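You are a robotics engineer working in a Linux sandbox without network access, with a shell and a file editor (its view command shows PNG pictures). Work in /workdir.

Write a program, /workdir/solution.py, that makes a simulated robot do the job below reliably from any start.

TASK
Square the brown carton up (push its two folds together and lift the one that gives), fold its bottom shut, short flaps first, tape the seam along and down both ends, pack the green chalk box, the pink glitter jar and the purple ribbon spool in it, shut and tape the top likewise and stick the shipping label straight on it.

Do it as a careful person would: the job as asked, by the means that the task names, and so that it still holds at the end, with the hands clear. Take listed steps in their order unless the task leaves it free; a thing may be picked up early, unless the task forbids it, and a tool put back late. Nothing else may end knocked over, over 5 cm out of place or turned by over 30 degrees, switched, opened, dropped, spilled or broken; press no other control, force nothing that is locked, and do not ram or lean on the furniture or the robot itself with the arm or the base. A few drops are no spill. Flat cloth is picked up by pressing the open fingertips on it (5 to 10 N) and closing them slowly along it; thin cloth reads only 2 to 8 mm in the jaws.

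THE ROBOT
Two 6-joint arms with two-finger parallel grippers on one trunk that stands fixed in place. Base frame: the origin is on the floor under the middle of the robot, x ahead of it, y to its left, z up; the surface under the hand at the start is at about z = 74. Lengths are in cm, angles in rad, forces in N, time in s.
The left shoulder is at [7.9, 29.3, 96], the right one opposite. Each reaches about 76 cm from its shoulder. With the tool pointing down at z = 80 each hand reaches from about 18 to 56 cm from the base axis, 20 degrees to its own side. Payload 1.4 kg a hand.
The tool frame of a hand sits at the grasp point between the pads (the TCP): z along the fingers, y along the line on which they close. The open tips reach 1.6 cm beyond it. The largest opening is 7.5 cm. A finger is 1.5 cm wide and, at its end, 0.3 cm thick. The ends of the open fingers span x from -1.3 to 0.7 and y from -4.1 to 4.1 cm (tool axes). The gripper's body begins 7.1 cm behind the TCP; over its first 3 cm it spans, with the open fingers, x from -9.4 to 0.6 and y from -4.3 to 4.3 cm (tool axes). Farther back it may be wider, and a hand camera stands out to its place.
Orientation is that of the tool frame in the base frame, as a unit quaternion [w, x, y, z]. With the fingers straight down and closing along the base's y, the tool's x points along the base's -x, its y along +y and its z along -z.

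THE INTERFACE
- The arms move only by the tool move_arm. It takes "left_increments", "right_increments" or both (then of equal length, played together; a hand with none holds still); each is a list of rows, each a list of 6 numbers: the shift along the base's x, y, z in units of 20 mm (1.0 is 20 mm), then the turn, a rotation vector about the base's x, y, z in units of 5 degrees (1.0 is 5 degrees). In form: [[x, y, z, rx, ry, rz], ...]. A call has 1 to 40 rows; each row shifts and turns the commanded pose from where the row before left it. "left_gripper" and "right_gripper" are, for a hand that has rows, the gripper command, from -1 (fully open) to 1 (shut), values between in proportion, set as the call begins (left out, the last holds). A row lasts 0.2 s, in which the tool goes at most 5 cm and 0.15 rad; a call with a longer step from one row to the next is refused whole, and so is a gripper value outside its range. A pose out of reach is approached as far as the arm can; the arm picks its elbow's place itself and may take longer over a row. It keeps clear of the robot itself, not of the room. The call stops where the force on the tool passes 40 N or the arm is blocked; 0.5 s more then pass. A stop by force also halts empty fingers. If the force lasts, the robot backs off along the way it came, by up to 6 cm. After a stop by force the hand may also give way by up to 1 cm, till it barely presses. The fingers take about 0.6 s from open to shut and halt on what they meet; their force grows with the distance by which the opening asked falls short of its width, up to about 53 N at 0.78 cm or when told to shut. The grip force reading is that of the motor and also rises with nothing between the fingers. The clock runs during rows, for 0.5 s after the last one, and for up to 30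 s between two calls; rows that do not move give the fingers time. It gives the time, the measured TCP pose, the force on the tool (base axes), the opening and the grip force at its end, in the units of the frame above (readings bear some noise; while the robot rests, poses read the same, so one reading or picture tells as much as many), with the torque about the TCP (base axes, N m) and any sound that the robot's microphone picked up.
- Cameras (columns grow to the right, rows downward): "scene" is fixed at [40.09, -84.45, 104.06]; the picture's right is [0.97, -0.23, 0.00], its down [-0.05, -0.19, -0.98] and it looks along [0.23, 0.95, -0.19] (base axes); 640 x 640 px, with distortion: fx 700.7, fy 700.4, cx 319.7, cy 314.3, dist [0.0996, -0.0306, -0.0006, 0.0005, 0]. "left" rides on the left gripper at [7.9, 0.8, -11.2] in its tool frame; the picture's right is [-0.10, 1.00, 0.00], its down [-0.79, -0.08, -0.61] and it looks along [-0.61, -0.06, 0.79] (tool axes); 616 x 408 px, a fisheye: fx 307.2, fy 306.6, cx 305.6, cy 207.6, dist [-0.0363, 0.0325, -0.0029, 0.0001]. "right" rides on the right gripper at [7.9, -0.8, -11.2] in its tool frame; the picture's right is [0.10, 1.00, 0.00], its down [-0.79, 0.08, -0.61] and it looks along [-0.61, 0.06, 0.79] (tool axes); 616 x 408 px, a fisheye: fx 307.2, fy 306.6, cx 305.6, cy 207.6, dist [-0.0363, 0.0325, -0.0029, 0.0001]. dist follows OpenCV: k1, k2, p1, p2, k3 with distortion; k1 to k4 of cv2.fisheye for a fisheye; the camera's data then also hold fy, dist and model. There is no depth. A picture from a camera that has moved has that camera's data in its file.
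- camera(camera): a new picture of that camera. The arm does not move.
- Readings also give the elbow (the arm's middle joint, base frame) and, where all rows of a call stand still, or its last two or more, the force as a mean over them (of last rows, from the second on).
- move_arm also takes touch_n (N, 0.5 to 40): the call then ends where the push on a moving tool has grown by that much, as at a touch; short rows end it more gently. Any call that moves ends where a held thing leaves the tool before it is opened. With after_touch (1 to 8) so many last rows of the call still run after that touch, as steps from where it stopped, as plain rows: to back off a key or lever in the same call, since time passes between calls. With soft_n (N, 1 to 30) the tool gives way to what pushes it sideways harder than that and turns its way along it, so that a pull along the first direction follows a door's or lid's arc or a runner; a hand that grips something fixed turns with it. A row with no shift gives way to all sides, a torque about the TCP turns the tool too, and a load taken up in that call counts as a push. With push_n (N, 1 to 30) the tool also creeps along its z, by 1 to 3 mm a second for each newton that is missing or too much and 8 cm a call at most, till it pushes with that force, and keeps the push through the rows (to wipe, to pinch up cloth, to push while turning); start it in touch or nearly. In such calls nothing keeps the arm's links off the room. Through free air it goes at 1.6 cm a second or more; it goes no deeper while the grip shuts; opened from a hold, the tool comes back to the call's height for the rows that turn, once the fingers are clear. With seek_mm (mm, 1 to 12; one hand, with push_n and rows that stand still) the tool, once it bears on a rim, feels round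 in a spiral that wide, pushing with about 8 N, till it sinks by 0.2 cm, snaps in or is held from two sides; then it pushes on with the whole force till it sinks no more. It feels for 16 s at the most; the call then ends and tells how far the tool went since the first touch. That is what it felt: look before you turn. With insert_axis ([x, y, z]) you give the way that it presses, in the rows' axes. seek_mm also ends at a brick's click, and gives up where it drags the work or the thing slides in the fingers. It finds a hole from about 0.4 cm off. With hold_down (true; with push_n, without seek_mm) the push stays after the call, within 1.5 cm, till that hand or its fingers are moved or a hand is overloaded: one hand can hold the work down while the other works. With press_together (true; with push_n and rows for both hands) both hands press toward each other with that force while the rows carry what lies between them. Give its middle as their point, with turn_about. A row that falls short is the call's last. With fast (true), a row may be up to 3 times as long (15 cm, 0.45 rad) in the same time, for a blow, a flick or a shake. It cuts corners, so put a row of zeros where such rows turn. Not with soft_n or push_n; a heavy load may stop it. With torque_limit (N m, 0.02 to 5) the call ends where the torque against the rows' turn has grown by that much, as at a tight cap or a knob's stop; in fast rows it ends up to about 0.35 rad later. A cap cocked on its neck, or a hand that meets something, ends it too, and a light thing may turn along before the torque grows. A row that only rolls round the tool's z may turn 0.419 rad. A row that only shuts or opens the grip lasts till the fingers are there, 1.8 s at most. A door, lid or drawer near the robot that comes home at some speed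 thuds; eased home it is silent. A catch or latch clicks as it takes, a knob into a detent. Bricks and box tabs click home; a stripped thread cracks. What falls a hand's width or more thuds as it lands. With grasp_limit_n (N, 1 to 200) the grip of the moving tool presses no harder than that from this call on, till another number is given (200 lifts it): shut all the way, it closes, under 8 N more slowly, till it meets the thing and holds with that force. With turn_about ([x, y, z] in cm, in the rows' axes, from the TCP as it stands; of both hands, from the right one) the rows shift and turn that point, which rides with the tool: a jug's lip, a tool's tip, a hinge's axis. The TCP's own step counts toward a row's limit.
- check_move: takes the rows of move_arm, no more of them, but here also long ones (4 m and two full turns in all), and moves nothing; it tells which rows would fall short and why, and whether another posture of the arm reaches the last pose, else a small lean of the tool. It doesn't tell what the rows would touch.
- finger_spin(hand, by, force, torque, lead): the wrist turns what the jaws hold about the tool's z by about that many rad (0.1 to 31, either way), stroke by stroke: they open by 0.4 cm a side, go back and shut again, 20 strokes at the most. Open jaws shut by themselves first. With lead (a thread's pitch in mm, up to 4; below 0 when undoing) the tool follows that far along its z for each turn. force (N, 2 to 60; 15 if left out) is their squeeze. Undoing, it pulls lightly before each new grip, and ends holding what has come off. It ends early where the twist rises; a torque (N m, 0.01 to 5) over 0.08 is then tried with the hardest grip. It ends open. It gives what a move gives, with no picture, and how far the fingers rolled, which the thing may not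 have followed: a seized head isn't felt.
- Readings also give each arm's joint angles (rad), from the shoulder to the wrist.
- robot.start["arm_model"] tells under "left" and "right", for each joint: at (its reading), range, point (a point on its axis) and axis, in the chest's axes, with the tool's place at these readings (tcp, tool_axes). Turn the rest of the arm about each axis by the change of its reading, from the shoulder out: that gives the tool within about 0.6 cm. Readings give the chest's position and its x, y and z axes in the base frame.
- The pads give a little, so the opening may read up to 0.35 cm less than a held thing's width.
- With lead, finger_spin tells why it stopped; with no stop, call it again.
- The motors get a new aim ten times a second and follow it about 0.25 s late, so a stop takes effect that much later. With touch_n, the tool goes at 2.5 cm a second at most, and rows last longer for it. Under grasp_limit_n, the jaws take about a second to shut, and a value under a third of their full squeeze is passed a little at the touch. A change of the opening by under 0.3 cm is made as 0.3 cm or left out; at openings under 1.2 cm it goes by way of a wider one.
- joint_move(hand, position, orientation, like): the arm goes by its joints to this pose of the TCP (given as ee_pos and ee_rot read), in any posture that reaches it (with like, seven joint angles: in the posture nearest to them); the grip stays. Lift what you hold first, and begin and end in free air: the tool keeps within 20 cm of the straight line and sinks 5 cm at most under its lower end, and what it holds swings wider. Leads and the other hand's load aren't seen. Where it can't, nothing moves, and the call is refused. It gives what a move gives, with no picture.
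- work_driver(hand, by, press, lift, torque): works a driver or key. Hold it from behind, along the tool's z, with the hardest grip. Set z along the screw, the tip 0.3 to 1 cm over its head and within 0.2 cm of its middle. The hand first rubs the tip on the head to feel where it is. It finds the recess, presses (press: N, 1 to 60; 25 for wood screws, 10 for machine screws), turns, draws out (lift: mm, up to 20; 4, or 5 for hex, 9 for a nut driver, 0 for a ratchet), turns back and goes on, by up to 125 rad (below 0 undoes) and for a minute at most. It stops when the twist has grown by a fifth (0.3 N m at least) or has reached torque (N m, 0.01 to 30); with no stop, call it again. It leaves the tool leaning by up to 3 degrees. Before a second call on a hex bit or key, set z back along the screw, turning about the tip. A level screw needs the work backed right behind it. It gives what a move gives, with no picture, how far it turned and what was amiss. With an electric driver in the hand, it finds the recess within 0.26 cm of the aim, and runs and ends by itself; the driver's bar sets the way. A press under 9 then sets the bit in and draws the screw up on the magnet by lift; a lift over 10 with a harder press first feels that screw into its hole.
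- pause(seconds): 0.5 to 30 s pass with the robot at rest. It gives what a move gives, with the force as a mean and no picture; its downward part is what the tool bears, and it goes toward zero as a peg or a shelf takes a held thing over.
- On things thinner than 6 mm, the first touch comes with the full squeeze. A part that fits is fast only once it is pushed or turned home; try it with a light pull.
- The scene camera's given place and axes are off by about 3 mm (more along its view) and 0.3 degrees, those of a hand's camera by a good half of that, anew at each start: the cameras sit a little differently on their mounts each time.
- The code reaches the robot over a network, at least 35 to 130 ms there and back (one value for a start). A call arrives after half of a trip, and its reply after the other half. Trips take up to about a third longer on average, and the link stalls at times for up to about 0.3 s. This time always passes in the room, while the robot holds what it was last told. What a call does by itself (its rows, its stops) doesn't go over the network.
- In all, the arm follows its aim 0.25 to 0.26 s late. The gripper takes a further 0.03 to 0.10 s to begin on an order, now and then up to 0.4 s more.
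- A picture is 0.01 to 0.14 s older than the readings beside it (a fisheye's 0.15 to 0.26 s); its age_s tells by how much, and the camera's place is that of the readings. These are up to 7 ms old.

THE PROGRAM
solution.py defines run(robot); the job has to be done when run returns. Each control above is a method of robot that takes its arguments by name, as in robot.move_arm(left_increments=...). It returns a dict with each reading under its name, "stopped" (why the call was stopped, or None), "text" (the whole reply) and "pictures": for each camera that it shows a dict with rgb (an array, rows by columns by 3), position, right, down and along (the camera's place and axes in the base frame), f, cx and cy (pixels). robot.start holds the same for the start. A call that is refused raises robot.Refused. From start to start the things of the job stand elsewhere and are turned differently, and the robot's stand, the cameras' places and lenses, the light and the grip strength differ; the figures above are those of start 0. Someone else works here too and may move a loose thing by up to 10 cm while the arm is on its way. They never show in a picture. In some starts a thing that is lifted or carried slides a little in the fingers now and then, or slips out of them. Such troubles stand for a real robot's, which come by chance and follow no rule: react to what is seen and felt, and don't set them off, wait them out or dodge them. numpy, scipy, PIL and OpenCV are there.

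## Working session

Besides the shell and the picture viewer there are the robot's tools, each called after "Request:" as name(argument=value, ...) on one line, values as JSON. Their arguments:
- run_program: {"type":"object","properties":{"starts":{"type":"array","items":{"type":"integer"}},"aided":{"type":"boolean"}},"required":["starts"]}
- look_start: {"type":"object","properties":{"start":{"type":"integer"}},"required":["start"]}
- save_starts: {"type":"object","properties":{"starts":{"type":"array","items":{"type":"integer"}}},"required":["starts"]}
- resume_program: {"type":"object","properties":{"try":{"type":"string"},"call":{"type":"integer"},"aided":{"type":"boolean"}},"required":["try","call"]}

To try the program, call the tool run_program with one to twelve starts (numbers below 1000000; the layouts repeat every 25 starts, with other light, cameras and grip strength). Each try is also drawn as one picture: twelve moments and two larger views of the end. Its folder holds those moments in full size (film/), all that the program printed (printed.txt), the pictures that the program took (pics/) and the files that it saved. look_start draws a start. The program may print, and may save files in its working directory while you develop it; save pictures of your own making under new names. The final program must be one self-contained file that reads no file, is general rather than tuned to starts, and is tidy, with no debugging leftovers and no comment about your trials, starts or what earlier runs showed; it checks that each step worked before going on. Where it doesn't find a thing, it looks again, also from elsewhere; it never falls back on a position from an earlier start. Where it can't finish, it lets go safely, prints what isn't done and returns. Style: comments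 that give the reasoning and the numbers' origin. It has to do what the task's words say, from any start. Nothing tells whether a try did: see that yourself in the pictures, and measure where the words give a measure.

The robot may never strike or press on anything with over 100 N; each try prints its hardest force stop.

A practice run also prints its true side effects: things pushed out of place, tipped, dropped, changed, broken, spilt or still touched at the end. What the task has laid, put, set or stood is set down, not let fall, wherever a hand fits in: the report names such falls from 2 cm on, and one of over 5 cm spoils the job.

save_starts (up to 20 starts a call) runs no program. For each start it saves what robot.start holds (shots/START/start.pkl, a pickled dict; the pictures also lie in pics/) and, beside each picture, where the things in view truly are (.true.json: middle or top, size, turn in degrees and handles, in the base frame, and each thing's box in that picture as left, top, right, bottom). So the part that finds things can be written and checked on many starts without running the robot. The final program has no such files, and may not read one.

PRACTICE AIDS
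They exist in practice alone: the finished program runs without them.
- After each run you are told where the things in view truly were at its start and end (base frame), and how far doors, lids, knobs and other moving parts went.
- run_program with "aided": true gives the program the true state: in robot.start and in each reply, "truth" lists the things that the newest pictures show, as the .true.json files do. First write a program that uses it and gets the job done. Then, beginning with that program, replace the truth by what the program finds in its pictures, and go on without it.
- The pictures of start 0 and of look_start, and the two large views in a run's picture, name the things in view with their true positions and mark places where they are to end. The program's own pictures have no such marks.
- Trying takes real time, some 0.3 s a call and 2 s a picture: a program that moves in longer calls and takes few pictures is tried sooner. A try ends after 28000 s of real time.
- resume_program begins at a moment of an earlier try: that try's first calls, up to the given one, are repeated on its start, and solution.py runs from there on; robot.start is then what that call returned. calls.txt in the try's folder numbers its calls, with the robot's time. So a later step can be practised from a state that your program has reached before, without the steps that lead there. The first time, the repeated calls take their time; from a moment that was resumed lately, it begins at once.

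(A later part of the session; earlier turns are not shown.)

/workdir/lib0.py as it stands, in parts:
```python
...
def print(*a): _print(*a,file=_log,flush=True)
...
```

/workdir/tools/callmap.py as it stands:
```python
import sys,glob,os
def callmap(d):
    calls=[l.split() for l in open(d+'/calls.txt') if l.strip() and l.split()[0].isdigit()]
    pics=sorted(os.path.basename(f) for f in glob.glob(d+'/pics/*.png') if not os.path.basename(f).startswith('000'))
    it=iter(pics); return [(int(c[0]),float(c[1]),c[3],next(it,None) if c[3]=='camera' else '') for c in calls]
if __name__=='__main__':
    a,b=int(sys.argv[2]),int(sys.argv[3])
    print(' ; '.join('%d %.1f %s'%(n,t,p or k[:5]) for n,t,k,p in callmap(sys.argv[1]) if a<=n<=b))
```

Request:
run_program(starts=[286,287,288,289,290,291,292,293,294,295,296,297])

```text
start 286: the program ran to its end; ended at 1418 s after 709 calls; force stops 0; side effects: none; picture: runs/159_start286/film.png
truly, at the start (base frame, cm): brown carton middle [51.3, -29.6, 74.2], turned -106.0 degrees; green chalk box middle [47.2, 1.6, 75.2], turned 97.0 degrees; brown carton inside top [47.0, -28.4, 81.3], turned -106.0 degrees; pink glitter jar middle [37.7, -6.1, 75.8], turned -144.0 degrees; purple ribbon spool middle [56.2, 16.0, 75.4], turned -109.0 degrees; shipping label middle [63.7, -2.5, 81.5], turned -122.0 degrees; brown carton front bottom flap middle [43.0, -27.2, 74.2], turned to 0.0 degrees (shut 90.0, open 0.0); brown carton left bottom flap middle [44.2, -24.4, 74.8], turned to 0.0 degrees (shut 90.0, open 0.0); brown carton back bottom flap middle [39.1, -40.6, 75.1], turned to 0.0 degrees (shut 90.0, open 0.0); brown carton right bottom flap middle [38.7, -43.6, 74.4], turned to -0.0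 degrees (shut 90.0, open 0.0); brown carton left wall middle [52.2, -26.7, 74.8], turned to 2.0 degrees (shut 90.0, open 0.0); brown carton back wall middle [47.4, -43.0, 75.1], turned to 178.0 degrees (shut 90.0, open 0.0); brown carton right wall middle [46.6, -45.9, 74.4], turned to 2.0 degrees (shut 90.0, open 0.0); brown carton left top flap middle [60.1, -29.0, 74.8], turned to 0.0 degrees (shut 90.0, open 0.0); brown carton front top flap middle [59.6, -32.0, 74.2], turned to 0.0 degrees (shut 90.0, open 0.0); brown carton back top flap middle [55.7, -45.4, 75.1], turned to 0.0 degrees (shut 90.0, open 0.0)
truly, at the end (base frame, cm): brown carton middle [55.3, -13.8, 79.2], turned -45.0 degrees; shipping label middle [48.0, -21.6, 84.5], turned -138.0 degrees; brown carton back wall middle [45.4, -24.3, 79.2], turned to 91.9 degrees (shut 90.0, open 0.0); brown carton back top flap middle [47.9, -21.7, 84.3], turned to 90.1 degrees (shut 90.0, open 0.0); brown carton right top flap middle [54.9, -23.8, 83.9], turned to 89.9 degrees (shut 90.0, open 0.0); blue tape gun middle [61.2, -61.4, 76.9], turned 31.0 degrees; brown carton right wall middle [57.5, -26.3, 79.2], turned to 88.1 degrees (shut 90.0, open 0.0); brown carton back bottom flap middle [47.9, -21.7, 74.2], turned to 90.0 degrees (shut 90.0, open 0.0); brown carton left top flap middle [45.8, -14.3, 83.9], turned to 89.9 degrees (shut 90.0, open 0.0)
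truly, parts that move: brown carton front bottom flap turns from 90 (shut) to 0 (open) degrees: 0 at the start, -1.5 to 90.3 on the way, 90 at the end; brown carton left bottom flap turns from 90 (shut) to 0 (open) degrees: 0 at the start, 0 to 147.9 on the way, 89.7 at the end; brown carton back bottom flap turns from 90 (shut) to 0 (open) degrees: 0 at the start, -19.1 to 90.3 on the way, 90 at the end; brown carton right bottom flap turns from 90 (shut) to 0 (open) degrees: -0 at the start, -0 to 146.8 on the way, 89.7 at the end; brown carton left wall turns from 90 (shut) to 0 (open) degrees: 2 at the start, 2 to 135 on the way, 88.1 at the end; brown carton back wall turns from 90 (shut) to 0 (open) degrees: 178 at the start, 45 to 178 on the way, 91.9 at the end; brown carton right wall turns from 90 (shut) to 0 (open) degrees: 2 at the start, 2 to 135 on the way, 88.1 at the end; brown carton left top flap turns from 90 (shut) to 0 (open) degrees: 0 at the start, 0 to 142.7 on the way, 89.9 at the end
The carton is packed, taped and labelled.

start 287: the program ran to its end; ended at 1448 s after 733 calls; force stops 0; side effects: none; picture: runs/159_start287/film.png
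truly, at the start (base frame, cm): brown carton middle [51.9, -13.6, 74.2], turned -72.0 degrees; green chalk box middle [41.7, 4.7, 75.2], turned 95.0 degrees; brown carton inside top [47.7, -14.9, 81.3], turned -72.0 degrees; pink glitter jar middle [57.4, 10.4, 75.8], turned 72.0 degrees; purple ribbon spool middle [50.0, 10.2, 75.4], turned -180.0 degrees; shipping label middle [65.9, 15.2, 81.5], turned -79.0 degrees; brown carton left bottom flap middle [43.2, -13.3, 74.8], turned to 0.0 degrees (shut 90.0, open 0.0); brown carton front bottom flap middle [43.7, -16.2, 74.2], turned to 0.0 degrees (shut 90.0, open 0.0); brown carton back bottom flap middle [48.1, -29.5, 75.1], turned to 0.0 degrees (shut 90.0, open 0.0); brown carton left wall middle [51.0, -10.7, 74.8], turned to 2.0 degrees (shut 90.0, open 0.0); brown carton right bottom flap middle [49.4, -32.3, 74.4], turned to -0.0 degrees (shut 90.0, open 0.0); brown carton back wall middle [56.3, -26.8, 75.1], turned to 178.0 degrees (shut 90.0, open 0.0); brown carton right wall middle [57.2, -29.7, 74.4], turned to 2.0 degrees (shut 90.0, open 0.0); brown carton left top flap middle [58.8, -8.1, 74.8], turned to 0.0 degrees (shut 90.0, open 0.0); brown carton front top flap middle [60.1, -10.9, 74.2], turned to 0.0 degrees (shut 90.0, open 0.0); brown carton back top flap middle [64.5, -24.2, 75.1], turned to 0.0 degrees (shut 90.0, open 0.0)
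truly, at the end (base frame, cm): brown carton middle [55.0, -9.6, 79.2], turned -48.0 degrees; shipping label middle [47.4, -16.7, 84.5], turned -139.0 degrees; blue tape gun middle [56.9, -54.1, 76.9], turned 12.0 degrees; brown carton back wall middle [44.4, -19.3, 79.2], turned to 90.9 degrees (shut 90.0, open 0.0); brown carton back top flap middle [47.1, -16.9, 84.3], turned to 90.1 degrees (shut 90.0, open 0.0)
truly, parts that move: brown carton left bottom flap turns from 90 (shut) to 0 (open) degrees: 0 at the start, 0 to 147 on the way, 89.7 at the end; brown carton front bottom flap turns from 90 (shut) to 0 (open) degrees: 0 at the start, -1.5 to 90.3 on the way, 90.1 at the end; brown carton back bottom flap turns from 90 (shut) to 0 (open) degrees: 0 at the start, -14.2 to 90.3 on the way, 90 at the end; brown carton left wall turns from 90 (shut) to 0 (open) degrees: 2 at the start, 2 to 135 on the way, 89.1 at the end; brown carton right bottom flap turns from 90 (shut) to 0 (open) degrees: -0 at the start, -0 to 141.8 on the way, 89.7 at the end; brown carton back wall turns from 90 (shut) to 0 (open) degrees: 178 at the start, 45 to 178 on the way, 90.9 at the end; brown carton right wall turns from 90 (shut) to 0 (open) degrees: 2 at the start, 2 to 135 on the way, 89.1 at the end; brown carton left top flap turns from 90 (shut) to 0 (open) degrees: 0 at the start, 0 to 146.2 on the way, 89.9 at the end
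The carton is packed, taped and labelled.

start 288: the program ran to its end; ended at 1253 s after 625 calls; force stops 0; side effects: none; picture: runs/159_start288/film.png
truly, at the start (base frame, cm): brown carton middle [49.2, -5.8, 74.2], turned -96.0 degrees; green chalk box middle [39.5, 16.3, 75.2], turned -33.0 degrees; brown carton inside top [44.7, -5.3, 81.3], turned -96.0 degrees; pink glitter jar middle [52.9, 12.9, 75.8], turned 92.0 degrees; purple ribbon spool middle [38.4, 30.0, 75.4], turned -95.0 degrees; shipping label middle [56.2, 27.0, 81.5], turned -70.0 degrees; brown carton back bottom flap middle [39.2, -18.8, 75.1], turned to 0.0 degrees (shut 90.0, open 0.0); brown carton front bottom flap middle [40.6, -4.9, 74.2], turned to 0.0 degrees (shut 90.0, open 0.0); brown carton left bottom flap middle [41.3, -1.9, 74.8], turned to 0.0 degrees (shut 90.0, open 0.0); brown carton right bottom flap middle [39.2, -21.8, 74.4], turned to -0.0 degrees (shut 90.0, open 0.0); brown carton back wall middle [47.7, -19.7, 75.1], turned to 178.0 degrees (shut 90.0, open 0.0); brown carton left wall middle [49.5, -2.8, 74.8], turned to 2.0 degrees (shut 90.0, open 0.0); label feeder middle [59.3, 28.1, 77.7], turned -70.0 degrees; brown carton back top flap middle [56.3, -20.6, 75.1], turned to 0.0 degrees (shut 90.0, open 0.0); brown carton front top flap middle [57.8, -6.7, 74.2], turned to 0.0 degrees (shut 90.0, open 0.0); brown carton left top flap middle [57.7, -3.6, 74.8], turned to 0.0 degrees (shut 90.0, open 0.0)
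truly, at the end (base frame, cm): brown carton middle [56.9, -10.6, 79.2], turned -46.0 degrees; shipping label middle [49.5, -17.5, 84.5], turned -137.0 degrees; blue tape gun middle [50.4, -45.6, 76.9], turned -9.0 degrees; brown carton back wall middle [46.6, -20.7, 79.2], turned to 90.3 degrees (shut 90.0, open 0.0); brown carton back top flap middle [49.2, -18.2, 84.3], turned to 90.1 degrees (shut 90.0, open 0.0)
truly, parts that move: brown carton back bottom flap turns from 90 (shut) to 0 (open) degrees: 0 at the start, -11 to 90.3 on the way, 90 at the end; brown carton front bottom flap turns from 90 (shut) to 0 (open) degrees: 0 at the start, -1.5 to 90.3 on the way, 90 at the end; brown carton left bottom flap turns from 90 (shut) to 0 (open) degrees: 0 at the start, 0 to 145.5 on the way, 89.7 at the end; brown carton right bottom flap turns from 90 (shut) to 0 (open) degrees: -0 at the start, -0 to 140.8 on the way, 89.7 at the end; brown carton back wall turns from 90 (shut) to 0 (open) degrees: 178 at the start, 45 to 178 on the way, 90.3 at the end; brown carton left wall turns from 90 (shut) to 0 (open) degrees: 2 at the start, 2 to 135 on the way, 89.7 at the end; brown carton back top flap turns from 90 (shut) to 0 (open) degrees: 0 at the start, -1.5 to 90.4 on the way, 90.1 at the end; brown carton front top flap turns from 90 (shut) to 0 (open) degrees: 0 at the start, 0 to 89.7 on the way, 89.7 at the end
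Could not make room: stopped in row 12 (right hand): the held thing left the tool; the commanded pose is now the measured one
The carton is packed, taped and labelled.

start 289: the program ran to its end; ended at 1318 s after 649 calls; force stops 0; side effects: none; picture: runs/159_start289/film.png
truly, at the start (base frame, cm): brown carton middle [41.2, -15.8, 74.2], turned -72.0 degrees; green chalk box middle [34.2, 16.4, 75.2], turned -81.0 degrees; brown carton inside top [37.0, -17.1, 81.3], turned -72.0 degrees; pink glitter jar middle [35.8, 3.2, 75.8], turned 148.0 degrees; purple ribbon spool middle [43.5, 8.4, 75.4], turned 171.0 degrees; shipping label middle [58.5, 9.5, 81.5], turned -84.0 degrees; brown carton left bottom flap middle [32.5, -15.5, 74.8], turned to 0.0 degrees (shut 90.0, open 0.0); brown carton front bottom flap middle [33.0, -18.4, 74.2], turned to 0.0 degrees (shut 90.0, open 0.0); brown carton left wall middle [40.3, -12.9, 74.8], turned to 2.0 degrees (shut 90.0, open 0.0); brown carton back bottom flap middle [37.3, -31.7, 75.1], turned to 0.0 degrees (shut 90.0, open 0.0); brown carton left top flap middle [48.1, -10.4, 74.8], turned to 0.0 degrees (shut 90.0, open 0.0); brown carton front top flap middle [49.4, -13.1, 74.2], turned to 0.0 degrees (shut 90.0, open 0.0); brown carton back wall middle [45.5, -29.1, 75.1], turned to 178.0 degrees (shut 90.0, open 0.0); brown carton right bottom flap middle [38.6, -34.5, 74.4], turned to -0.0 degrees (shut 90.0, open 0.0); brown carton right wall middle [46.5, -32.0, 74.4], turned to 2.0 degrees (shut 90.0, open 0.0); label feeder middle [61.8, 9.8, 77.7], turned -84.0 degrees
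truly, at the end (base frame, cm): brown carton middle [54.6, -11.4, 79.2], turned -49.0 degrees; shipping label middle [47.3, -18.5, 84.5], turned -139.0 degrees; blue tape gun middle [47.3, -58.5, 76.9], turned 25.0 degrees; brown carton back wall middle [44.0, -21.1, 79.2], turned to 91.0 degrees (shut 90.0, open 0.0); brown carton back top flap middle [46.7, -18.7, 84.3], turned to 90.1 degrees (shut 90.0, open 0.0); brown carton right top flap middle [53.6, -21.2, 83.9], turned to 89.8 degrees (shut 90.0, open 0.0)
truly, parts that move: brown carton left bottom flap turns from 90 (shut) to 0 (open) degrees: 0 at the start, 0 to 147.2 on the way, 89.7 at the end; brown carton front bottom flap turns from 90 (shut) to 0 (open) degrees: 0 at the start, -1.6 to 90.3 on the way, 90 at the end; brown carton left wall turns from 90 (shut) to 0 (open) degrees: 2 at the start, 2 to 135 on the way, 89 at the end; brown carton back bottom flap turns from 90 (shut) to 0 (open) degrees: 0 at the start, -15.3 to 90.3 on the way, 90 at the end; brown carton left top flap turns from 90 (shut) to 0 (open) degrees: 0 at the start, 0 to 146.8 on the way, 89.8 at the end; brown carton front top flap turns from 90 (shut) to 0 (open) degrees: 0 at the start, 0 to 89.9 on the way, 89.8 at the end; brown carton back wall turns from 90 (shut) to 0 (open) degrees: 178 at the start, 45 to 178 on the way, 91 at the end; brown carton right bottom flap turns from 90 (shut) to 0 (open) degrees: -0 at the start, -0 to 141.8 on the way, 89.7 at the end
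The carton is packed, taped and labelled.

start 290: the program ran to its end; ended at 1553 s after 766 calls; force stops 0; side effects: none; picture: runs/159_start290/film.png
truly, at the start (base frame, cm): brown carton middle [53.8, -19.3, 74.2], turned -120.0 degrees; green chalk box middle [34.3, -4.4, 75.2], turned -125.0 degrees; brown carton inside top [50.0, -17.0, 81.3], turned -120.0 degrees; pink glitter jar middle [34.6, 11.4, 75.8], turned -30.0 degrees; purple ribbon spool middle [43.0, 6.7, 75.4], turned -120.0 degrees; shipping label middle [55.5, 11.5, 81.5], turned -123.0 degrees; brown carton back bottom flap middle [39.3, -27.0, 75.1], turned to 0.0 degrees (shut 90.0, open 0.0); brown carton right bottom flap middle [38.1, -29.8, 74.4], turned to -0.0 degrees (shut 90.0, open 0.0); brown carton front bottom flap middle [46.4, -14.9, 74.2], turned to 0.0 degrees (shut 90.0, open 0.0); brown carton left bottom flap middle [48.2, -12.5, 74.8], turned to 0.0 degrees (shut 90.0, open 0.0); brown carton back wall middle [46.7, -31.3, 75.1], turned to 178.0 degrees (shut 90.0, open 0.0); brown carton right wall middle [45.2, -34.0, 74.4], turned to 2.0 degrees (shut 90.0, open 0.0); brown carton left wall middle [55.3, -16.7, 74.8], turned to 2.0 degrees (shut 90.0, open 0.0); brown carton back top flap middle [54.2, -35.7, 75.1], turned to 0.0 degrees (shut 90.0, open 0.0); brown carton right top flap middle [52.3, -38.1, 74.4], turned to -0.0 degrees (shut 90.0, open 0.0); brown carton front top flap middle [61.3, -23.7, 74.2], turned to 0.0 degrees (shut 90.0, open 0.0)
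truly, at the end (base frame, cm): brown carton middle [54.7, -9.9, 79.2], turned -45.0 degrees; shipping label middle [47.7, -17.1, 84.5], turned -135.0 degrees; blue tape gun middle [45.7, -57.3, 76.9], turned 15.0 degrees; brown carton back wall middle [44.7, -20.2, 79.2], turned to 91.1 degrees (shut 90.0, open 0.0); brown carton back top flap middle [47.3, -17.7, 84.3], turned to 90.2 degrees (shut 90.0, open 0.0); brown carton right top flap middle [54.4, -19.8, 83.9], turned to 89.9 degrees (shut 90.0, open 0.0)
truly, parts that move: brown carton back bottom flap turns from 90 (shut) to 0 (open) degrees: 0 at the start, -17.1 to 90.3 on the way, 90 at the end; brown carton right bottom flap turns from 90 (shut) to 0 (open) degrees: -0 at the start, -0 to 143.8 on the way, 89.7 at the end; brown carton front bottom flap turns from 90 (shut) to 0 (open) degrees: 0 at the start, -1.6 to 90.3 on the way, 90 at the end; brown carton left bottom flap turns from 90 (shut) to 0 (open) degrees: 0 at the start, 0 to 146 on the way, 89.7 at the end; brown carton back wall turns from 90 (shut) to 0 (open) degrees: 178 at the start, 45 to 178 on the way, 91.1 at the end; brown carton right wall turns from 90 (shut) to 0 (open) degrees: 2 at the start, 2 to 92.3 on the way, 88.9 at the end; brown carton left wall turns from 90 (shut) to 0 (open) degrees: 2 at the start, 2 to 135 on the way, 88.9 at the end; brown carton back top flap turns from 90 (shut) to 0 (open) degrees: 0 at the start, -1.4 to 90.4 on the way, 90.2 at the end
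Could not tape its bottom: stopped in row 16 (right hand): the held thing left the tool; the commanded pose is now the measured one
Could not turn it over: the gun is out of reach
The carton is packed, taped and labelled.

start 291: the program ran to its end; ended at 1459 s after 713 calls; force stops 0; side effects: none; picture: runs/159_start291/film.png
truly, at the start (base frame, cm): brown carton middle [49.1, -18.8, 74.2], turned -25.0 degrees; green chalk box middle [47.6, 6.9, 75.2], turned 154.0 degrees; brown carton inside top [47.2, -22.9, 81.3], turned -25.0 degrees; pink glitter jar middle [42.6, 19.6, 75.8], turned 144.0 degrees; purple ribbon spool middle [60.7, -4.2, 75.4], turned 5.0 degrees; shipping label middle [57.7, 25.9, 81.5], turned -99.0 degrees; brown carton left bottom flap middle [42.9, -25.0, 74.8], turned to 0.0 degrees (shut 90.0, open 0.0); brown carton left wall middle [46.4, -17.5, 74.8], turned to 2.0 degrees (shut 90.0, open 0.0); brown carton front bottom flap middle [45.5, -26.6, 74.2], turned to 0.0 degrees (shut 90.0, open 0.0); brown carton left top flap middle [49.9, -10.1, 74.8], turned to 0.0 degrees (shut 90.0, open 0.0); brown carton front top flap middle [52.8, -11.0, 74.2], turned to 0.0 degrees (shut 90.0, open 0.0); label feeder middle [60.9, 25.3, 77.7], turned -99.0 degrees; brown carton back bottom flap middle [58.1, -32.6, 75.1], turned to 0.0 degrees (shut 90.0, open 0.0); brown carton back wall middle [61.8, -24.8, 75.1], turned to 178.0 degrees (shut 90.0, open 0.0)
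truly, at the end (base frame, cm): brown carton middle [56.1, -9.6, 79.2], turned -45.0 degrees; shipping label middle [49.0, -17.0, 84.5], turned -135.0 degrees; blue tape gun middle [55.2, -53.7, 76.9], turned 21.0 degrees; brown carton back wall middle [46.2, -20.0, 79.2], turned to 91.8 degrees (shut 90.0, open 0.0); brown carton back top flap middle [48.7, -17.5, 84.3], turned to 90.1 degrees (shut 90.0, open 0.0)
truly, parts that move: brown carton left bottom flap turns from 90 (shut) to 0 (open) degrees: 0 at the start, 0 to 147.9 on the way, 89.7 at the end; brown carton left wall turns from 90 (shut) to 0 (open) degrees: 2 at the start, 2 to 135 on the way, 88.2 at the end; brown carton front bottom flap turns from 90 (shut) to 0 (open) degrees: 0 at the start, -1.5 to 90.3 on the way, 90 at the end; brown carton left top flap turns from 90 (shut) to 0 (open) degrees: 0 at the start, 0 to 146.6 on the way, 89.8 at the end; brown carton front top flap turns from 90 (shut) to 0 (open) degrees: 0 at the start, 0 to 90 on the way, 89.9 at the end; brown carton back bottom flap turns from 90 (shut) to 0 (open) degrees: 0 at the start, -14.6 to 90.3 on the way, 90 at the end; brown carton back wall turns from 90 (shut) to 0 (open) degrees: 178 at the start, 45 to 178 on the way, 91.8 at the end; brown carton right bottom flap turns from 90 (shut) to 0 (open) degrees: -0 at the start, -0.1 to 146 on the way, 89.7 at the end
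The carton is packed, taped and labelled.

start 292: the program ran to its end; ended at 1473 s after 724 calls; force stops 0; side effects: none; picture: runs/159_start292/film.png
truly, at the start (base frame, cm): green chalk box middle [34.8, 24.7, 75.2], turned -21.0 degrees; brown carton inside top [53.9, -8.9, 81.3], turned -169.0 degrees; pink glitter jar middle [50.2, 23.0, 75.8], turned -36.0 degrees; purple ribbon spool middle [46.3, 6.7, 75.4], turned -54.0 degrees; shipping label middle [58.8, 17.5, 81.5], turned -90.0 degrees; brown carton right bottom flap middle [36.5, -8.3, 74.4], turned to -0.0 degrees (shut 90.0, open 0.0); brown carton back bottom flap middle [39.4, -7.3, 75.1], turned to 0.0 degrees (shut 90.0, open 0.0); brown carton right wall middle [38.0, -16.4, 74.4], turned to 2.0 degrees (shut 90.0, open 0.0); brown carton back wall middle [40.9, -15.8, 75.1], turned to 178.0 degrees (shut 90.0, open 0.0); label feeder middle [62.1, 17.5, 77.7], turned -90.0 degrees; brown carton right top flap middle [39.5, -24.5, 74.4], turned to -0.0 degrees (shut 90.0, open 0.0); brown carton front bottom flap middle [53.1, -4.8, 74.2], turned to 0.0 degrees (shut 90.0, open 0.0); brown carton back top flap middle [42.5, -24.3, 75.1], turned to 0.0 degrees (shut 90.0, open 0.0); brown carton left bottom flap middle [56.1, -4.6, 74.8], turned to 0.0 degrees (shut 90.0, open 0.0); brown carton left wall middle [57.7, -12.7, 74.8], turned to 2.0 degrees (shut 90.0, open 0.0); brown carton front top flap middle [56.3, -21.7, 74.2], turned to 0.0 degrees (shut 90.0, open 0.0)
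truly, at the end (base frame, cm): brown carton middle [54.7, -9.9, 79.2], turned -44.0 degrees; shipping label middle [47.7, -17.5, 84.5], turned -135.0 degrees; blue tape gun middle [51.0, -50.4, 76.9], turned 10.0 degrees; brown carton back wall middle [44.8, -20.3, 79.2], turned to 91.0 degrees (shut 90.0, open 0.0); brown carton back top flap middle [47.3, -17.7, 84.3], turned to 90.2 degrees (shut 90.0, open 0.0)
truly, parts that move: brown carton right bottom flap turns from 90 (shut) to 0 (open) degrees: -0 at the start, -0 to 141.2 on the way, 89.7 at the end; brown carton back bottom flap turns from 90 (shut) to 0 (open) degrees: 0 at the start, -27.2 to 90.3 on the way, 90 at the end; brown carton right wall turns from 90 (shut) to 0 (open) degrees: 2 at the start, 2 to 135 on the way, 89 at the end; brown carton back wall turns from 90 (shut) to 0 (open) degrees: 178 at the start, 45 to 178 on the way, 91 at the end; brown carton right top flap turns from 90 (shut) to 0 (open) degrees: -0 at the start, -0.1 to 141.4 on the way, 89.8 at the end; brown carton front bottom flap turns from 90 (shut) to 0 (open) degrees: 0 at the start, -3.8 to 90.4 on the way, 90.1 at the end; brown carton back top flap turns from 90 (shut) to 0 (open) degrees: 0 at the start, -1.6 to 90.3 on the way, 90.2 at the end; brown carton left bottom flap turns from 90 (shut) to 0 (open) degrees: 0 at the start, 0 to 147.1 on the way, 89.7 at the end
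Could not tape its bottom: stopped in row 13 (right hand): the held thing left the tool; the commanded pose is now the measured one
Could not turn it over: the gun is out of reach
The carton is packed, taped and labelled.

start 293: the program ran to its end; ended at 1272 s after 635 calls; force stops 0; side effects: green chalk box was let fall 2 cm into its place; picture: runs/159_start293/film.png
truly, at the start (base frame, cm): brown carton middle [50.0, -14.8, 74.2], turned -56.0 degrees; green chalk box middle [47.0, 19.1, 75.2], turned -120.0 degrees; brown carton inside top [46.3, -17.2, 81.3], turned -56.0 degrees; pink glitter jar middle [34.8, -3.1, 75.8], turned 104.0 degrees; purple ribbon spool middle [47.0, 3.3, 75.4], turned -156.0 degrees; shipping label middle [58.4, 5.6, 81.5], turned -64.0 degrees; brown carton left bottom flap middle [41.5, -16.8, 74.8], turned to 0.0 degrees (shut 90.0, open 0.0); brown carton front bottom flap middle [42.9, -19.6, 74.2], turned to 0.0 degrees (shut 90.0, open 0.0); brown carton left wall middle [48.4, -12.3, 74.8], turned to 2.0 degrees (shut 90.0, open 0.0); brown carton back bottom flap middle [50.7, -31.2, 75.1], turned to 0.0 degrees (shut 90.0, open 0.0); brown carton left top flap middle [55.2, -7.7, 74.8], turned to 0.0 degrees (shut 90.0, open 0.0); brown carton front top flap middle [57.2, -9.9, 74.2], turned to 0.0 degrees (shut 90.0, open 0.0); brown carton back wall middle [57.8, -26.4, 75.1], turned to 178.0 degrees (shut 90.0, open 0.0); brown carton right bottom flap middle [52.7, -33.5, 74.4], turned to -0.0 degrees (shut 90.0, open 0.0); brown carton right wall middle [59.5, -28.9, 74.4], turned to 2.0 degrees (shut 90.0, open 0.0); brown carton back top flap middle [65.0, -21.6, 75.1],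 turned to 0.0 degrees (shut 90.0, open 0.0)
truly, at the end (base frame, cm): brown carton middle [42.0, -8.9, 79.2], turned -131.0 degrees; pink glitter jar middle [55.4, 22.0, 75.8], turned 2.0 degrees; purple ribbon spool middle [48.9, 17.5, 75.4], turned -136.0 degrees; shipping label middle [58.4, 5.6, 81.5], turned -64.0 degrees; blue tape gun middle [56.2, -61.8, 76.9], turned 17.0 degrees; brown carton right top flap middle [29.8, -12.1, 87.5], turned to 0.0 degrees (shut 90.0, open 0.0); brown carton right wall middle [29.8, -12.1, 79.3], turned to 88.5 degrees (shut 90.0, open 0.0)
truly, parts that move: brown carton left bottom flap turns from 90 (shut) to 0 (open) degrees: 0 at the start, 0 to 147.3 on the way, 89.9 at the end; brown carton front bottom flap turns from 90 (shut) to 0 (open) degrees: 0 at the start, -1.5 to 90.4 on the way, 90.2 at the end; brown carton left wall turns from 90 (shut) to 0 (open) degrees: 2 at the start, 2 to 135 on the way, 88.5 at the end; brown carton back bottom flap turns from 90 (shut) to 0 (open) degrees: 0 at the start, -31.8 to 90.2 on the way, 89.9 at the end; brown carton left top flap turns from 90 (shut) to 0 (open) degrees: 0 at the start, 0 to 0.5 on the way, 0.3 at the end; brown carton front top flap turns from 90 (shut) to 0 (open) degrees: 0 at the start, -0.1 to 4.2 on the way, 1.3 at the end; brown carton back wall turns from 90 (shut) to 0 (open) degrees: 178 at the start, 45 to 178 on the way, 91.5 at the end; brown carton right bottom flap turns from 90 (shut) to 0 (open) degrees: -0 at the start, -0.1 to 145.3 on the way, 89.9 at the end
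Could not make room: stopped in row 5 (left hand): the held thing left the tool; the commanded pose is now the measured one
Could not pack it: the chalk box is out of reach
Could not pack it: the glitter jar is not to be found
Could not pack it: the glitter jar is not to be found
Could not pack it: the glitter jar is not to be found
Not done: pack it, fold its top, tape its top, stick the label on

start 294: the program ran to its end; ended at 1251 s after 636 calls; force stops 0; side effects: none; picture: runs/159_start294/film.png
truly, at the start (base frame, cm): brown carton middle [36.7, -6.5, 74.2], turned -87.0 degrees; green chalk box middle [42.1, 11.0, 75.2], turned -14.0 degrees; brown carton inside top [32.3, -6.7, 81.3], turned -87.0 degrees; pink glitter jar middle [35.6, 20.8, 75.8], turned -18.0 degrees; purple ribbon spool middle [32.4, 32.1, 75.4], turned 57.0 degrees; shipping label middle [55.8, 14.0, 81.5], turned -104.0 degrees; brown carton left bottom flap middle [28.4, -3.9, 74.8], turned to 0.0 degrees (shut 90.0, open 0.0); brown carton front bottom flap middle [28.1, -6.9, 74.2], turned to 0.0 degrees (shut 90.0, open 0.0); brown carton left wall middle [36.6, -3.5, 74.8], turned to 2.0 degrees (shut 90.0, open 0.0); brown carton back bottom flap middle [28.7, -20.9, 75.1], turned to 0.0 degrees (shut 90.0, open 0.0); brown carton back wall middle [37.4, -20.5, 75.1], turned to 178.0 degrees (shut 90.0, open 0.0); brown carton right bottom flap middle [29.3, -23.9, 74.4], turned to -0.0 degrees (shut 90.0, open 0.0); label feeder middle [59.0, 13.2, 77.7], turned -104.0 degrees; brown carton left top flap middle [44.8, -3.2, 74.8], turned to 0.0 degrees (shut 90.0, open 0.0); brown carton right wall middle [37.5, -23.5, 74.4], turned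 to 2.0 degrees (shut 90.0, open 0.0); brown carton front top flap middle [45.4, -6.1, 74.2], turned to 0.0 degrees (shut 90.0, open 0.0)
truly, at the end (base frame, cm): brown carton middle [54.3, -10.6, 79.2], turned -46.0 degrees; shipping label middle [47.5, -18.3, 84.5], turned -135.0 degrees; blue tape gun middle [46.2, -46.9, 76.9], turned 2.0 degrees; brown carton back wall middle [44.4, -21.1, 79.2], turned to 92.7 degrees (shut 90.0, open 0.0); brown carton back top flap middle [47.0, -18.6, 84.3], turned to 90.1 degrees (shut 90.0, open 0.0); brown carton right top flap middle [53.9, -20.7, 83.9], turned to 89.9 degrees (shut 90.0, open 0.0)
truly, parts that move: brown carton left bottom flap turns from 90 (shut) to 0 (open) degrees: 0 at the start, 0 to 146.8 on the way, 89.7 at the end; brown carton front bottom flap turns from 90 (shut) to 0 (open) degrees: 0 at the start, -1.4 to 90.4 on the way, 90 at the end; brown carton left wall turns from 90 (shut) to 0 (open) degrees: 2 at the start, 2 to 135 on the way, 87.3 at the end; brown carton back bottom flap turns from 90 (shut) to 0 (open) degrees: 0 at the start, -11.6 to 90.3 on the way, 90 at the end; brown carton back wall turns from 90 (shut) to 0 (open) degrees: 178 at the start, 45 to 178 on the way, 92.7 at the end; brown carton right bottom flap turns from 90 (shut) to 0 (open) degrees: -0 at the start, -0 to 148.9 on the way, 89.7 at the end; brown carton left top flap turns from 90 (shut) to 0 (open) degrees: 0 at the start, 0 to 146.1 on the way, 89.9 at the end; brown carton right wall turns from 90 (shut) to 0 (open) degrees: 2 at the start, 2 to 92.4 on the way, 87.3 at the end
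The carton is packed, taped and labelled.

start 295: the program ran to its end; ended at 1342 s after 648 calls; force stops 0; side effects: none; picture: runs/159_start295/film.png
truly, at the start (base frame, cm): green chalk box middle [47.4, 19.1, 75.2], turned -159.0 degrees; brown carton inside top [54.2, -4.0, 81.3], turned -176.0 degrees; pink glitter jar middle [49.8, 29.3, 75.8], turned -31.0 degrees; purple ribbon spool middle [34.7, 8.0, 75.4], turned 68.0 degrees; shipping label middle [58.8, 17.5, 81.5], turned -90.0 degrees; brown carton right wall middle [37.6, -9.6, 74.4], turned to 2.0 degrees (shut 90.0, open 0.0); brown carton back wall middle [40.6, -9.4, 75.1], turned to 178.0 degrees (shut 90.0, open 0.0); brown carton right top flap middle [38.2, -17.8, 74.4], turned to -0.0 degrees (shut 90.0, open 0.0); brown carton back top flap middle [41.2, -18.0, 75.1], turned to 0.0 degrees (shut 90.0, open 0.0); brown carton right bottom flap middle [37.0, -1.4, 74.4], turned to -0.0 degrees (shut 90.0, open 0.0); brown carton back bottom flap middle [40.0, -0.8, 75.1], turned to 0.0 degrees (shut 90.0, open 0.0); brown carton front top flap middle [55.2, -17.0, 74.2], turned to 0.0 degrees (shut 90.0, open 0.0); brown carton front bottom flap middle [53.9, 0.2, 74.2], turned to 0.0 degrees (shut 90.0, open 0.0); label feeder middle [62.1, 17.5, 77.7], turned -90.0 degrees; brown carton left wall middle [57.6, -8.2, 74.8], turned to 2.0 degrees (shut 90.0, open 0.0); brown carton left top flap middle [58.1, -16.4, 74.8], turned to 0.0 degrees (shut 90.0, open 0.0)
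truly, at the end (base frame, cm): brown carton middle [53.4, -9.6, 79.2], turned -45.0 degrees; shipping label middle [46.4, -17.0, 84.5], turned -135.0 degrees; blue tape gun middle [51.7, -50.3, 76.9], turned 9.0 degrees; brown carton back wall middle [43.5, -20.0, 79.2], turned to 91.6 degrees (shut 90.0, open 0.0); brown carton back top flap middle [46.0, -17.5, 84.3], turned to 90.1 degrees (shut 90.0, open 0.0)
truly, parts that move: brown carton right wall turns from 90 (shut) to 0 (open) degrees: 2 at the start, 2 to 135 on the way, 88.4 at the end; brown carton back wall turns from 90 (shut) to 0 (open) degrees: 178 at the start, 45 to 178 on the way, 91.6 at the end; brown carton right top flap turns from 90 (shut) to 0 (open) degrees: -0 at the start, -0.1 to 144.2 on the way, 89.9 at the end; brown carton back top flap turns from 90 (shut) to 0 (open) degrees: 0 at the start, -1.6 to 90.3 on the way, 90.1 at the end; brown carton right bottom flap turns from 90 (shut) to 0 (open) degrees: -0 at the start, -0.1 to 147.3 on the way, 89.7 at the end; brown carton back bottom flap turns from 90 (shut) to 0 (open) degrees: 0 at the start, -17.8 to 90.3 on the way, 90 at the end; brown carton front top flap turns from 90 (shut) to 0 (open) degrees: 0 at the start, 0 to 90.3 on the way, 90.2 at the end; brown carton front bottom flap turns from 90 (shut) to 0 (open) degrees: 0 at the start, -2.7 to 90.3 on the way, 90.1 at the end
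Could not square the carton: row 1 (row 1: the arm can't take that pose from this posture; short by 3.5 cm and 0.122 rad)
The carton is packed, taped and labelled.

start 296: the program ran to its end; ended at 1402 s after 714 calls; force stops 0; side effects: none; picture: runs/159_start296/film.png
truly, at the start (base frame, cm): brown carton middle [49.4, -13.1, 74.2], turned -99.0 degrees; green chalk box middle [36.9, 4.6, 75.2], turned 36.0 degrees; brown carton inside top [45.0, -12.4, 81.3], turned -99.0 degrees; pink glitter jar middle [32.5, -6.3, 75.8], turned 153.0 degrees; purple ribbon spool middle [51.0, 6.9, 75.4], turned -62.0 degrees; shipping label middle [64.7, 2.7, 81.5], turned -64.0 degrees; brown carton back bottom flap middle [38.7, -25.5, 75.1], turned to 0.0 degrees (shut 90.0, open 0.0); brown carton right bottom flap middle [38.6, -28.6, 74.4], turned to -0.0 degrees (shut 90.0, open 0.0); brown carton back wall middle [47.2, -26.9, 75.1], turned to 178.0 degrees (shut 90.0, open 0.0); brown carton front bottom flap middle [40.9, -11.7, 74.2], turned to 0.0 degrees (shut 90.0, open 0.0); brown carton left bottom flap middle [41.7, -8.8, 74.8], turned to 0.0 degrees (shut 90.0, open 0.0); brown carton left wall middle [49.9, -10.1, 74.8], turned to 2.0 degrees (shut 90.0, open 0.0); brown carton back top flap middle [55.8, -28.2, 75.1], turned to 0.0 degrees (shut 90.0, open 0.0); brown carton front top flap middle [57.9, -14.4, 74.2], turned to 0.0 degrees (shut 90.0, open 0.0); brown carton left top flap middle [58.0, -11.4, 74.8], turned to 0.0 degrees (shut 90.0, open 0.0); blue tape gun middle [55.7, -48.4, 76.9], turned 7.0 degrees
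truly, at the end (base frame, cm): brown carton middle [54.5, -13.8, 79.2], turned -45.0 degrees; shipping label middle [46.4, -20.8, 84.5], turned -136.0 degrees; blue tape gun middle [55.5, -49.2, 76.9], turned 5.0 degrees; brown carton back wall middle [44.3, -23.8, 79.2], turned to 89.3 degrees (shut 90.0, open 0.0); brown carton back top flap middle [46.8, -21.3, 84.3], turned to 90.2 degrees (shut 90.0, open 0.0); brown carton right top flap middle [54.1, -23.5, 83.9], turned to 89.9 degrees (shut 90.0, open 0.0); brown carton right wall middle [56.6, -26.0, 79.2], turned to 90.7 degrees (shut 90.0, open 0.0); brown carton back bottom flap middle [46.8, -21.3, 74.2], turned to 90.0 degrees (shut 90.0, open 0.0); brown carton left top flap middle [44.7, -14.2, 83.9], turned to 89.9 degrees (shut 90.0, open 0.0)
truly, parts that move: brown carton back bottom flap turns from 90 (shut) to 0 (open) degrees: 0 at the start, -16 to 90.4 on the way, 90 at the end; brown carton right bottom flap turns from 90 (shut) to 0 (open) degrees: -0 at the start, -0 to 142.5 on the way, 89.7 at the end; brown carton back wall turns from 90 (shut) to 0 (open) degrees: 178 at the start, 45 to 178 on the way, 89.3 at the end; brown carton front bottom flap turns from 90 (shut) to 0 (open) degrees: 0 at the start, -1.7 to 90.3 on the way, 90 at the end; brown carton left bottom flap turns from 90 (shut) to 0 (open) degrees: 0 at the start, 0 to 147.9 on the way, 89.7 at the end; brown carton left wall turns from 90 (shut) to 0 (open) degrees: 2 at the start, 2 to 135 on the way, 90.7 at the end; brown carton back top flap turns from 90 (shut) to 0 (open) degrees: 0 at the start, -1.5 to 90.3 on the way, 90.2 at the end; brown carton front top flap turns from 90 (shut) to 0 (open) degrees: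 0 at the start, 0 to 90.3 on the way, 90.2 at the end
The carton is packed, taped and labelled.

start 297: the program ran to its end; ended at 1349 s after 680 calls; force stops 0; side effects: none; picture: runs/159_start297/film.png
truly, at the start (base frame, cm): brown carton middle [51.5, -22.5, 74.2], turned -109.0 degrees; green chalk box middle [35.0, 1.4, 75.2], turned 178.0 degrees; brown carton inside top [47.3, -21.1, 81.3], turned -109.0 degrees; pink glitter jar middle [45.3, 5.6, 75.8], turned 76.0 degrees; purple ribbon spool middle [49.6, -4.6, 75.4], turned -148.0 degrees; shipping label middle [62.6, 4.2, 81.5], turned -73.0 degrees; brown carton back bottom flap middle [38.8, -33.0, 75.1], turned to 0.0 degrees (shut 90.0, open 0.0); brown carton front bottom flap middle [43.3, -19.7, 74.2], turned to 0.0 degrees (shut 90.0, open 0.0); brown carton left bottom flap middle [44.6, -17.0, 74.8], turned to 0.0 degrees (shut 90.0, open 0.0); brown carton right bottom flap middle [38.2, -36.0, 74.4], turned to -0.0 degrees (shut 90.0, open 0.0); brown carton back wall middle [47.0, -35.8, 75.1], turned to 178.0 degrees (shut 90.0, open 0.0); brown carton left wall middle [52.5, -19.6, 74.8], turned to 2.0 degrees (shut 90.0, open 0.0); brown carton right wall middle [46.1, -38.6, 74.4], turned to 2.0 degrees (shut 90.0, open 0.0); brown carton back top flap middle [55.2, -38.5, 75.1], turned to 0.0 degrees (shut 90.0, open 0.0); brown carton left top flap middle [60.3, -22.3, 74.8], turned to 0.0 degrees (shut 90.0, open 0.0); brown carton front top flap middle [59.7, -25.3, 74.2], turned to 0.0 degrees (shut 90.0, open 0.0)
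truly, at the end (base frame, cm): brown carton middle [55.4, -11.6, 79.2], turned -41.0 degrees; shipping label middle [48.5, -19.5, 84.5], turned -131.0 degrees; blue tape gun middle [49.6, -65.0, 76.9], turned 23.0 degrees; brown carton back wall middle [46.1, -22.6, 79.2], turned to 90.6 degrees (shut 90.0, open 0.0); brown carton back top flap middle [48.4, -19.9, 84.3], turned to 90.1 degrees (shut 90.0, open 0.0); brown carton right top flap middle [55.8, -21.4, 83.9], turned to 89.9 degrees (shut 90.0, open 0.0)
truly, parts that move: brown carton back bottom flap turns from 90 (shut) to 0 (open) degrees: 0 at the start, -18.8 to 90.1 on the way, 90 at the end; brown carton front bottom flap turns from 90 (shut) to 0 (open) degrees: 0 at the start, -1.4 to 90.3 on the way, 90 at the end; brown carton left bottom flap turns from 90 (shut) to 0 (open) degrees: 0 at the start, -2.2 to 144.6 on the way, 89.7 at the end; brown carton right bottom flap turns from 90 (shut) to 0 (open) degrees: -0 at the start, -0 to 141.9 on the way, 89.7 at the end; brown carton back wall turns from 90 (shut) to 0 (open) degrees: 178 at the start, 45 to 178 on the way, 90.6 at the end; brown carton left wall turns from 90 (shut) to 0 (open) degrees: 2 at the start, 2 to 135 on the way, 89.4 at the end; brown carton right wall turns from 90 (shut) to 0 (open) degrees: 2 at the start, 2 to 135 on the way, 89.4 at the end; brown carton back top flap turns from 90 (shut) to 0 (open) degrees: 0 at the start, -1.5 to 90.3 on the way, 90.1 at the end
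The carton is packed, taped and labelled.
```

```bash
cd /workdir; python3 - <<'E'
import sys; sys.path.insert(0,'tools')
from callmap import callmap
for d in ('runs/159_start290','runs/159_start292'):
    C=callmap(d)
    # slides: a 1.8 s press preceded by travel; list pictures between 600 and 1000 s
    print(d,' '.join('%d:%d:%s'%(n,t,p[:-4]) for n,t,k,p in C if p and 560<t<1000))
C=callmap('runs/159_start293'); print(' '.join('%d:%d:%s'%(n,t,p[:-4]) for n,t,k,p in C if p and t>780))
E
sed -n 1,81p src/70_pack.py
```

```text
runs/159_start290 270:564:300_right 276:570:307_right 280:582:311_right 282:589:313_scene 328:687:361_left 330:690:364_right 331:690:365_scene 333:692:367_left 335:694:369_right 336:694:370_scene 338:698:372_right 340:702:374_right 353:736:388_right 355:739:390_right 366:769:401_right 368:772:404_right 379:802:415_right 381:805:417_right 394:839:431_left 396:842:433_right 397:842:434_scene 399:847:436_right 401:851:438_right 403:855:440_right 409:861:446_right 412:865:449_right 414:868:451_right 416:871:453_right 422:877:459_right 433:895:471_right 435:898:473_right 438:905:476_scene 446:926:484_left 448:930:486_right 449:930:487_scene 452:939:490_scene 460:957:498_left 462:961:500_right 463:961:501_scene 466:976:504_scene 473:990:511_left 475:992:513_right 476:993:514_scene
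runs/159_start292 298:636:329_left 300:639:332_right 301:639:333_scene 303:642:335_left 305:643:337_right 306:643:338_scene 308:647:340_right 310:650:342_right 323:684:356_right 325:687:358_right 336:715:370_right 338:719:372_right 349:744:383_right 351:748:385_right 364:778:399_left 366:781:401_right 367:781:402_scene 369:785:404_right 371:788:406_right 373:793:408_right 379:799:414_right 382:804:417_right 384:806:419_right 386:809:421_right 392:816:427_right 404:834:440_right 406:836:442_right 409:844:445_scene 417:865:453_left 419:868:455_right 420:868:456_scene 423:878:459_scene 431:896:467_left 433:899:469_right 434:899:470_scene 437:915:473_scene 444:928:480_left 446:931:482_right 447:931:483_scene 450:942:486_left 456:948:492_left 460:957:496_scene 469:976:505_left 471:979:507_right 472:979:508_scene 475:988:511_left 478:991:514_left
392:829:428_left 394:833:430_right 395:833:431_scene 398:842:434_scene 406:863:442_left 408:867:444_right 409:867:445_scene 412:877:448_scene 420:895:456_left 422:899:458_right 423:899:459_scene 426:914:462_scene 433:929:469_left 435:931:471_right 436:931:472_scene 439:943:475_left 441:945:477_left 443:948:479_left 447:956:483_left 449:960:485_right 450:961:486_scene 453:971:489_left 459:978:495_left 469:994:505_left 472:997:508_left 476:1007:512_scene 485:1024:521_left 487:1028:523_right 488:1028:524_scene 491:1039:527_left 493:1042:529_left 495:1044:531_left 497:1047:533_left 499:1050:535_left 501:1053:537_left 503:1056:539_left 505:1060:541_left 507:1062:543_left 509:1066:545_left 512:1073:548_right 514:1076:550_right 516:1079:552_right 518:1081:554_right 520:1084:557_right 522:1088:559_right 524:1090:561_right 526:1094:563_right 528:1097:565_right 532:1107:569_left 534:1111:571_right 535:1111:572_scene 538:1120:575_left 540:1122:577_left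 542:1124:579_left 544:1127:581_left 546:1130:583_left 548:1133:585_left 550:1136:587_left 552:1140:589_left 554:1142:591_left 556:1145:593_left 559:1152:596_right 561:1155:598_right 563:1158:600_right 565:1160:602_right 567:1163:604_right 571:1171:609_left 573:1175:611_right 574:1175:612_scene 577:1183:615_left 579:1185:617_left 581:1188:619_left 583:1190:621_left 585:1194:623_left 587:1197:625_left 589:1200:627_left 591:1204:629_left 593:1206:631_left 595:1209:633_left 598:1216:636_right 600:1219:638_right 602:1222:640_right 604:1225:642_right 606:1227:644_right 610:1233:648_right 612:1237:651_right 614:1243:653_right 620:1250:659_right 632:1266:671_right 634:1269:673_right


# ---------------------------------------------------------------- the things to pack
# Frame of each: origin under its middle, x along its length.

PACKING_LEANS, MOVING_LEANS = (-10, -20), (-20, -30, -10, 5, 20, 35, 48)


def packed(x, y, z, bearing, sideways, endways):
    return Pose((x, y, z), exp(np.radians([sideways, endways, 0])) @ rot(Z, bearing) @ DOWN)


# Where the tool lets each go, in the carton's frame. The hand with its camera is longer than the
# carton, so it leans away from the camera, which then clears the flaps.
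# They stand in a row with the tall jar in the middle, where the short flaps do not reach down.
PACKED = {"chalk box": packed(-7.7, 0, 5.3, 0, -4, 11), "glitter jar": packed(2.3, -1.2, 5.7, 180, -7, -11),
          "ribbon spool": packed(7.3, 1.0, 5.7, 185, 4, -6)}


def item_grip(name, bearing, lean):
    """Tool pose, in a thing's frame, whose fingertips reach 1.5 cm down its sides. The chalk box
    is taken near one end, so that the rest of it lies under the palm."""
    along = 2.0 * (name == "chalk box") - max(0, lean - 20) / 35  # fingers that lie flat reach past the middle
    at = rot(Z, bearing) @ vec(along, 0, ITEMS[name][2] - 1.5)
    return Pose(at, aslant(bearing, lean)) @ Pose((0.3, 0, -1.6 + abs(lean) / 90))


def grip_ease(rig, side, name, tool):
    if rig.margin(side, tool) < 0.02:
        return -1.0
    way = [tool] + [eased(rig, side, tool + up * Z) for up in (3, 6)]  # the label may jut out halfway up
    return min(1.5, ease(rig, side, way, ignore=(name, "table", "other arm")))


def handiest(rig, side, name, pose, leans):
    """The ease of the best grip on a thing at pose, and that grip; of equals, the earlier lean."""
    best = (-9, None)
    for lean in leans:
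        grips = [item_grip(name, bearing, lean) for bearing in range(0, 360, 180 if name == "chalk box" else 15)]
        option = max(((grip_ease(rig, side, name, pose @ grip), grip) for grip in grips), key=lambda option: option[0])
        if option[0] > best[0] + 0.1:
            best = option
        if best[0] > 1.0:
            break
    return best


def holding(rig, side, name):
    return -0.7 < rig.gap(side) - ITEMS[name][1] < 0.4


def check_hold(rig, side):
    name = rig.arms[side].holds[0]
    if not holding(rig, side, name):
        raise Trouble(f"lost the {name}")


def take_item(rig, side, name, leans):
    def choose(pose):
        score, grip = handiest(rig, side, name, pose, leans)
        if score < least:
            raise Trouble(f"the {name} is out of reach")
        return grip

    # The balls round the hand are 0.4 cm too large. If the thing is moved to a tighter spot, it takes a new plan.
    least = np.clip(handiest(rig, side, name, rig.things[name], leans)[0] - 0.7, -0.4, 0.3)
    park(rig, OTHER[side])
    grip = close_in(rig, side, name, choose, 7.5)
    rig.grip(side, 0, grasp_limit_n=20)  # thirty times their weight, and short of denting them
    st(rig, name, side); showitem(rig, name, side)  # DEV
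    if not holding(rig, side, name):
        raise Trouble(f"missed the {name}")
    del rig.room[name]
    arm = rig.arms[side]
    arm.holds = name, grip
    arm.held = placed(grip.inv(), np.array([(x * (ITEMS[name][0] - 4.6), 0, 1.5, 3.0) for x in (-0.5, 0.5)]))
    rise(rig, side, 6)
    check_hold(rig, side)
    return grip
```

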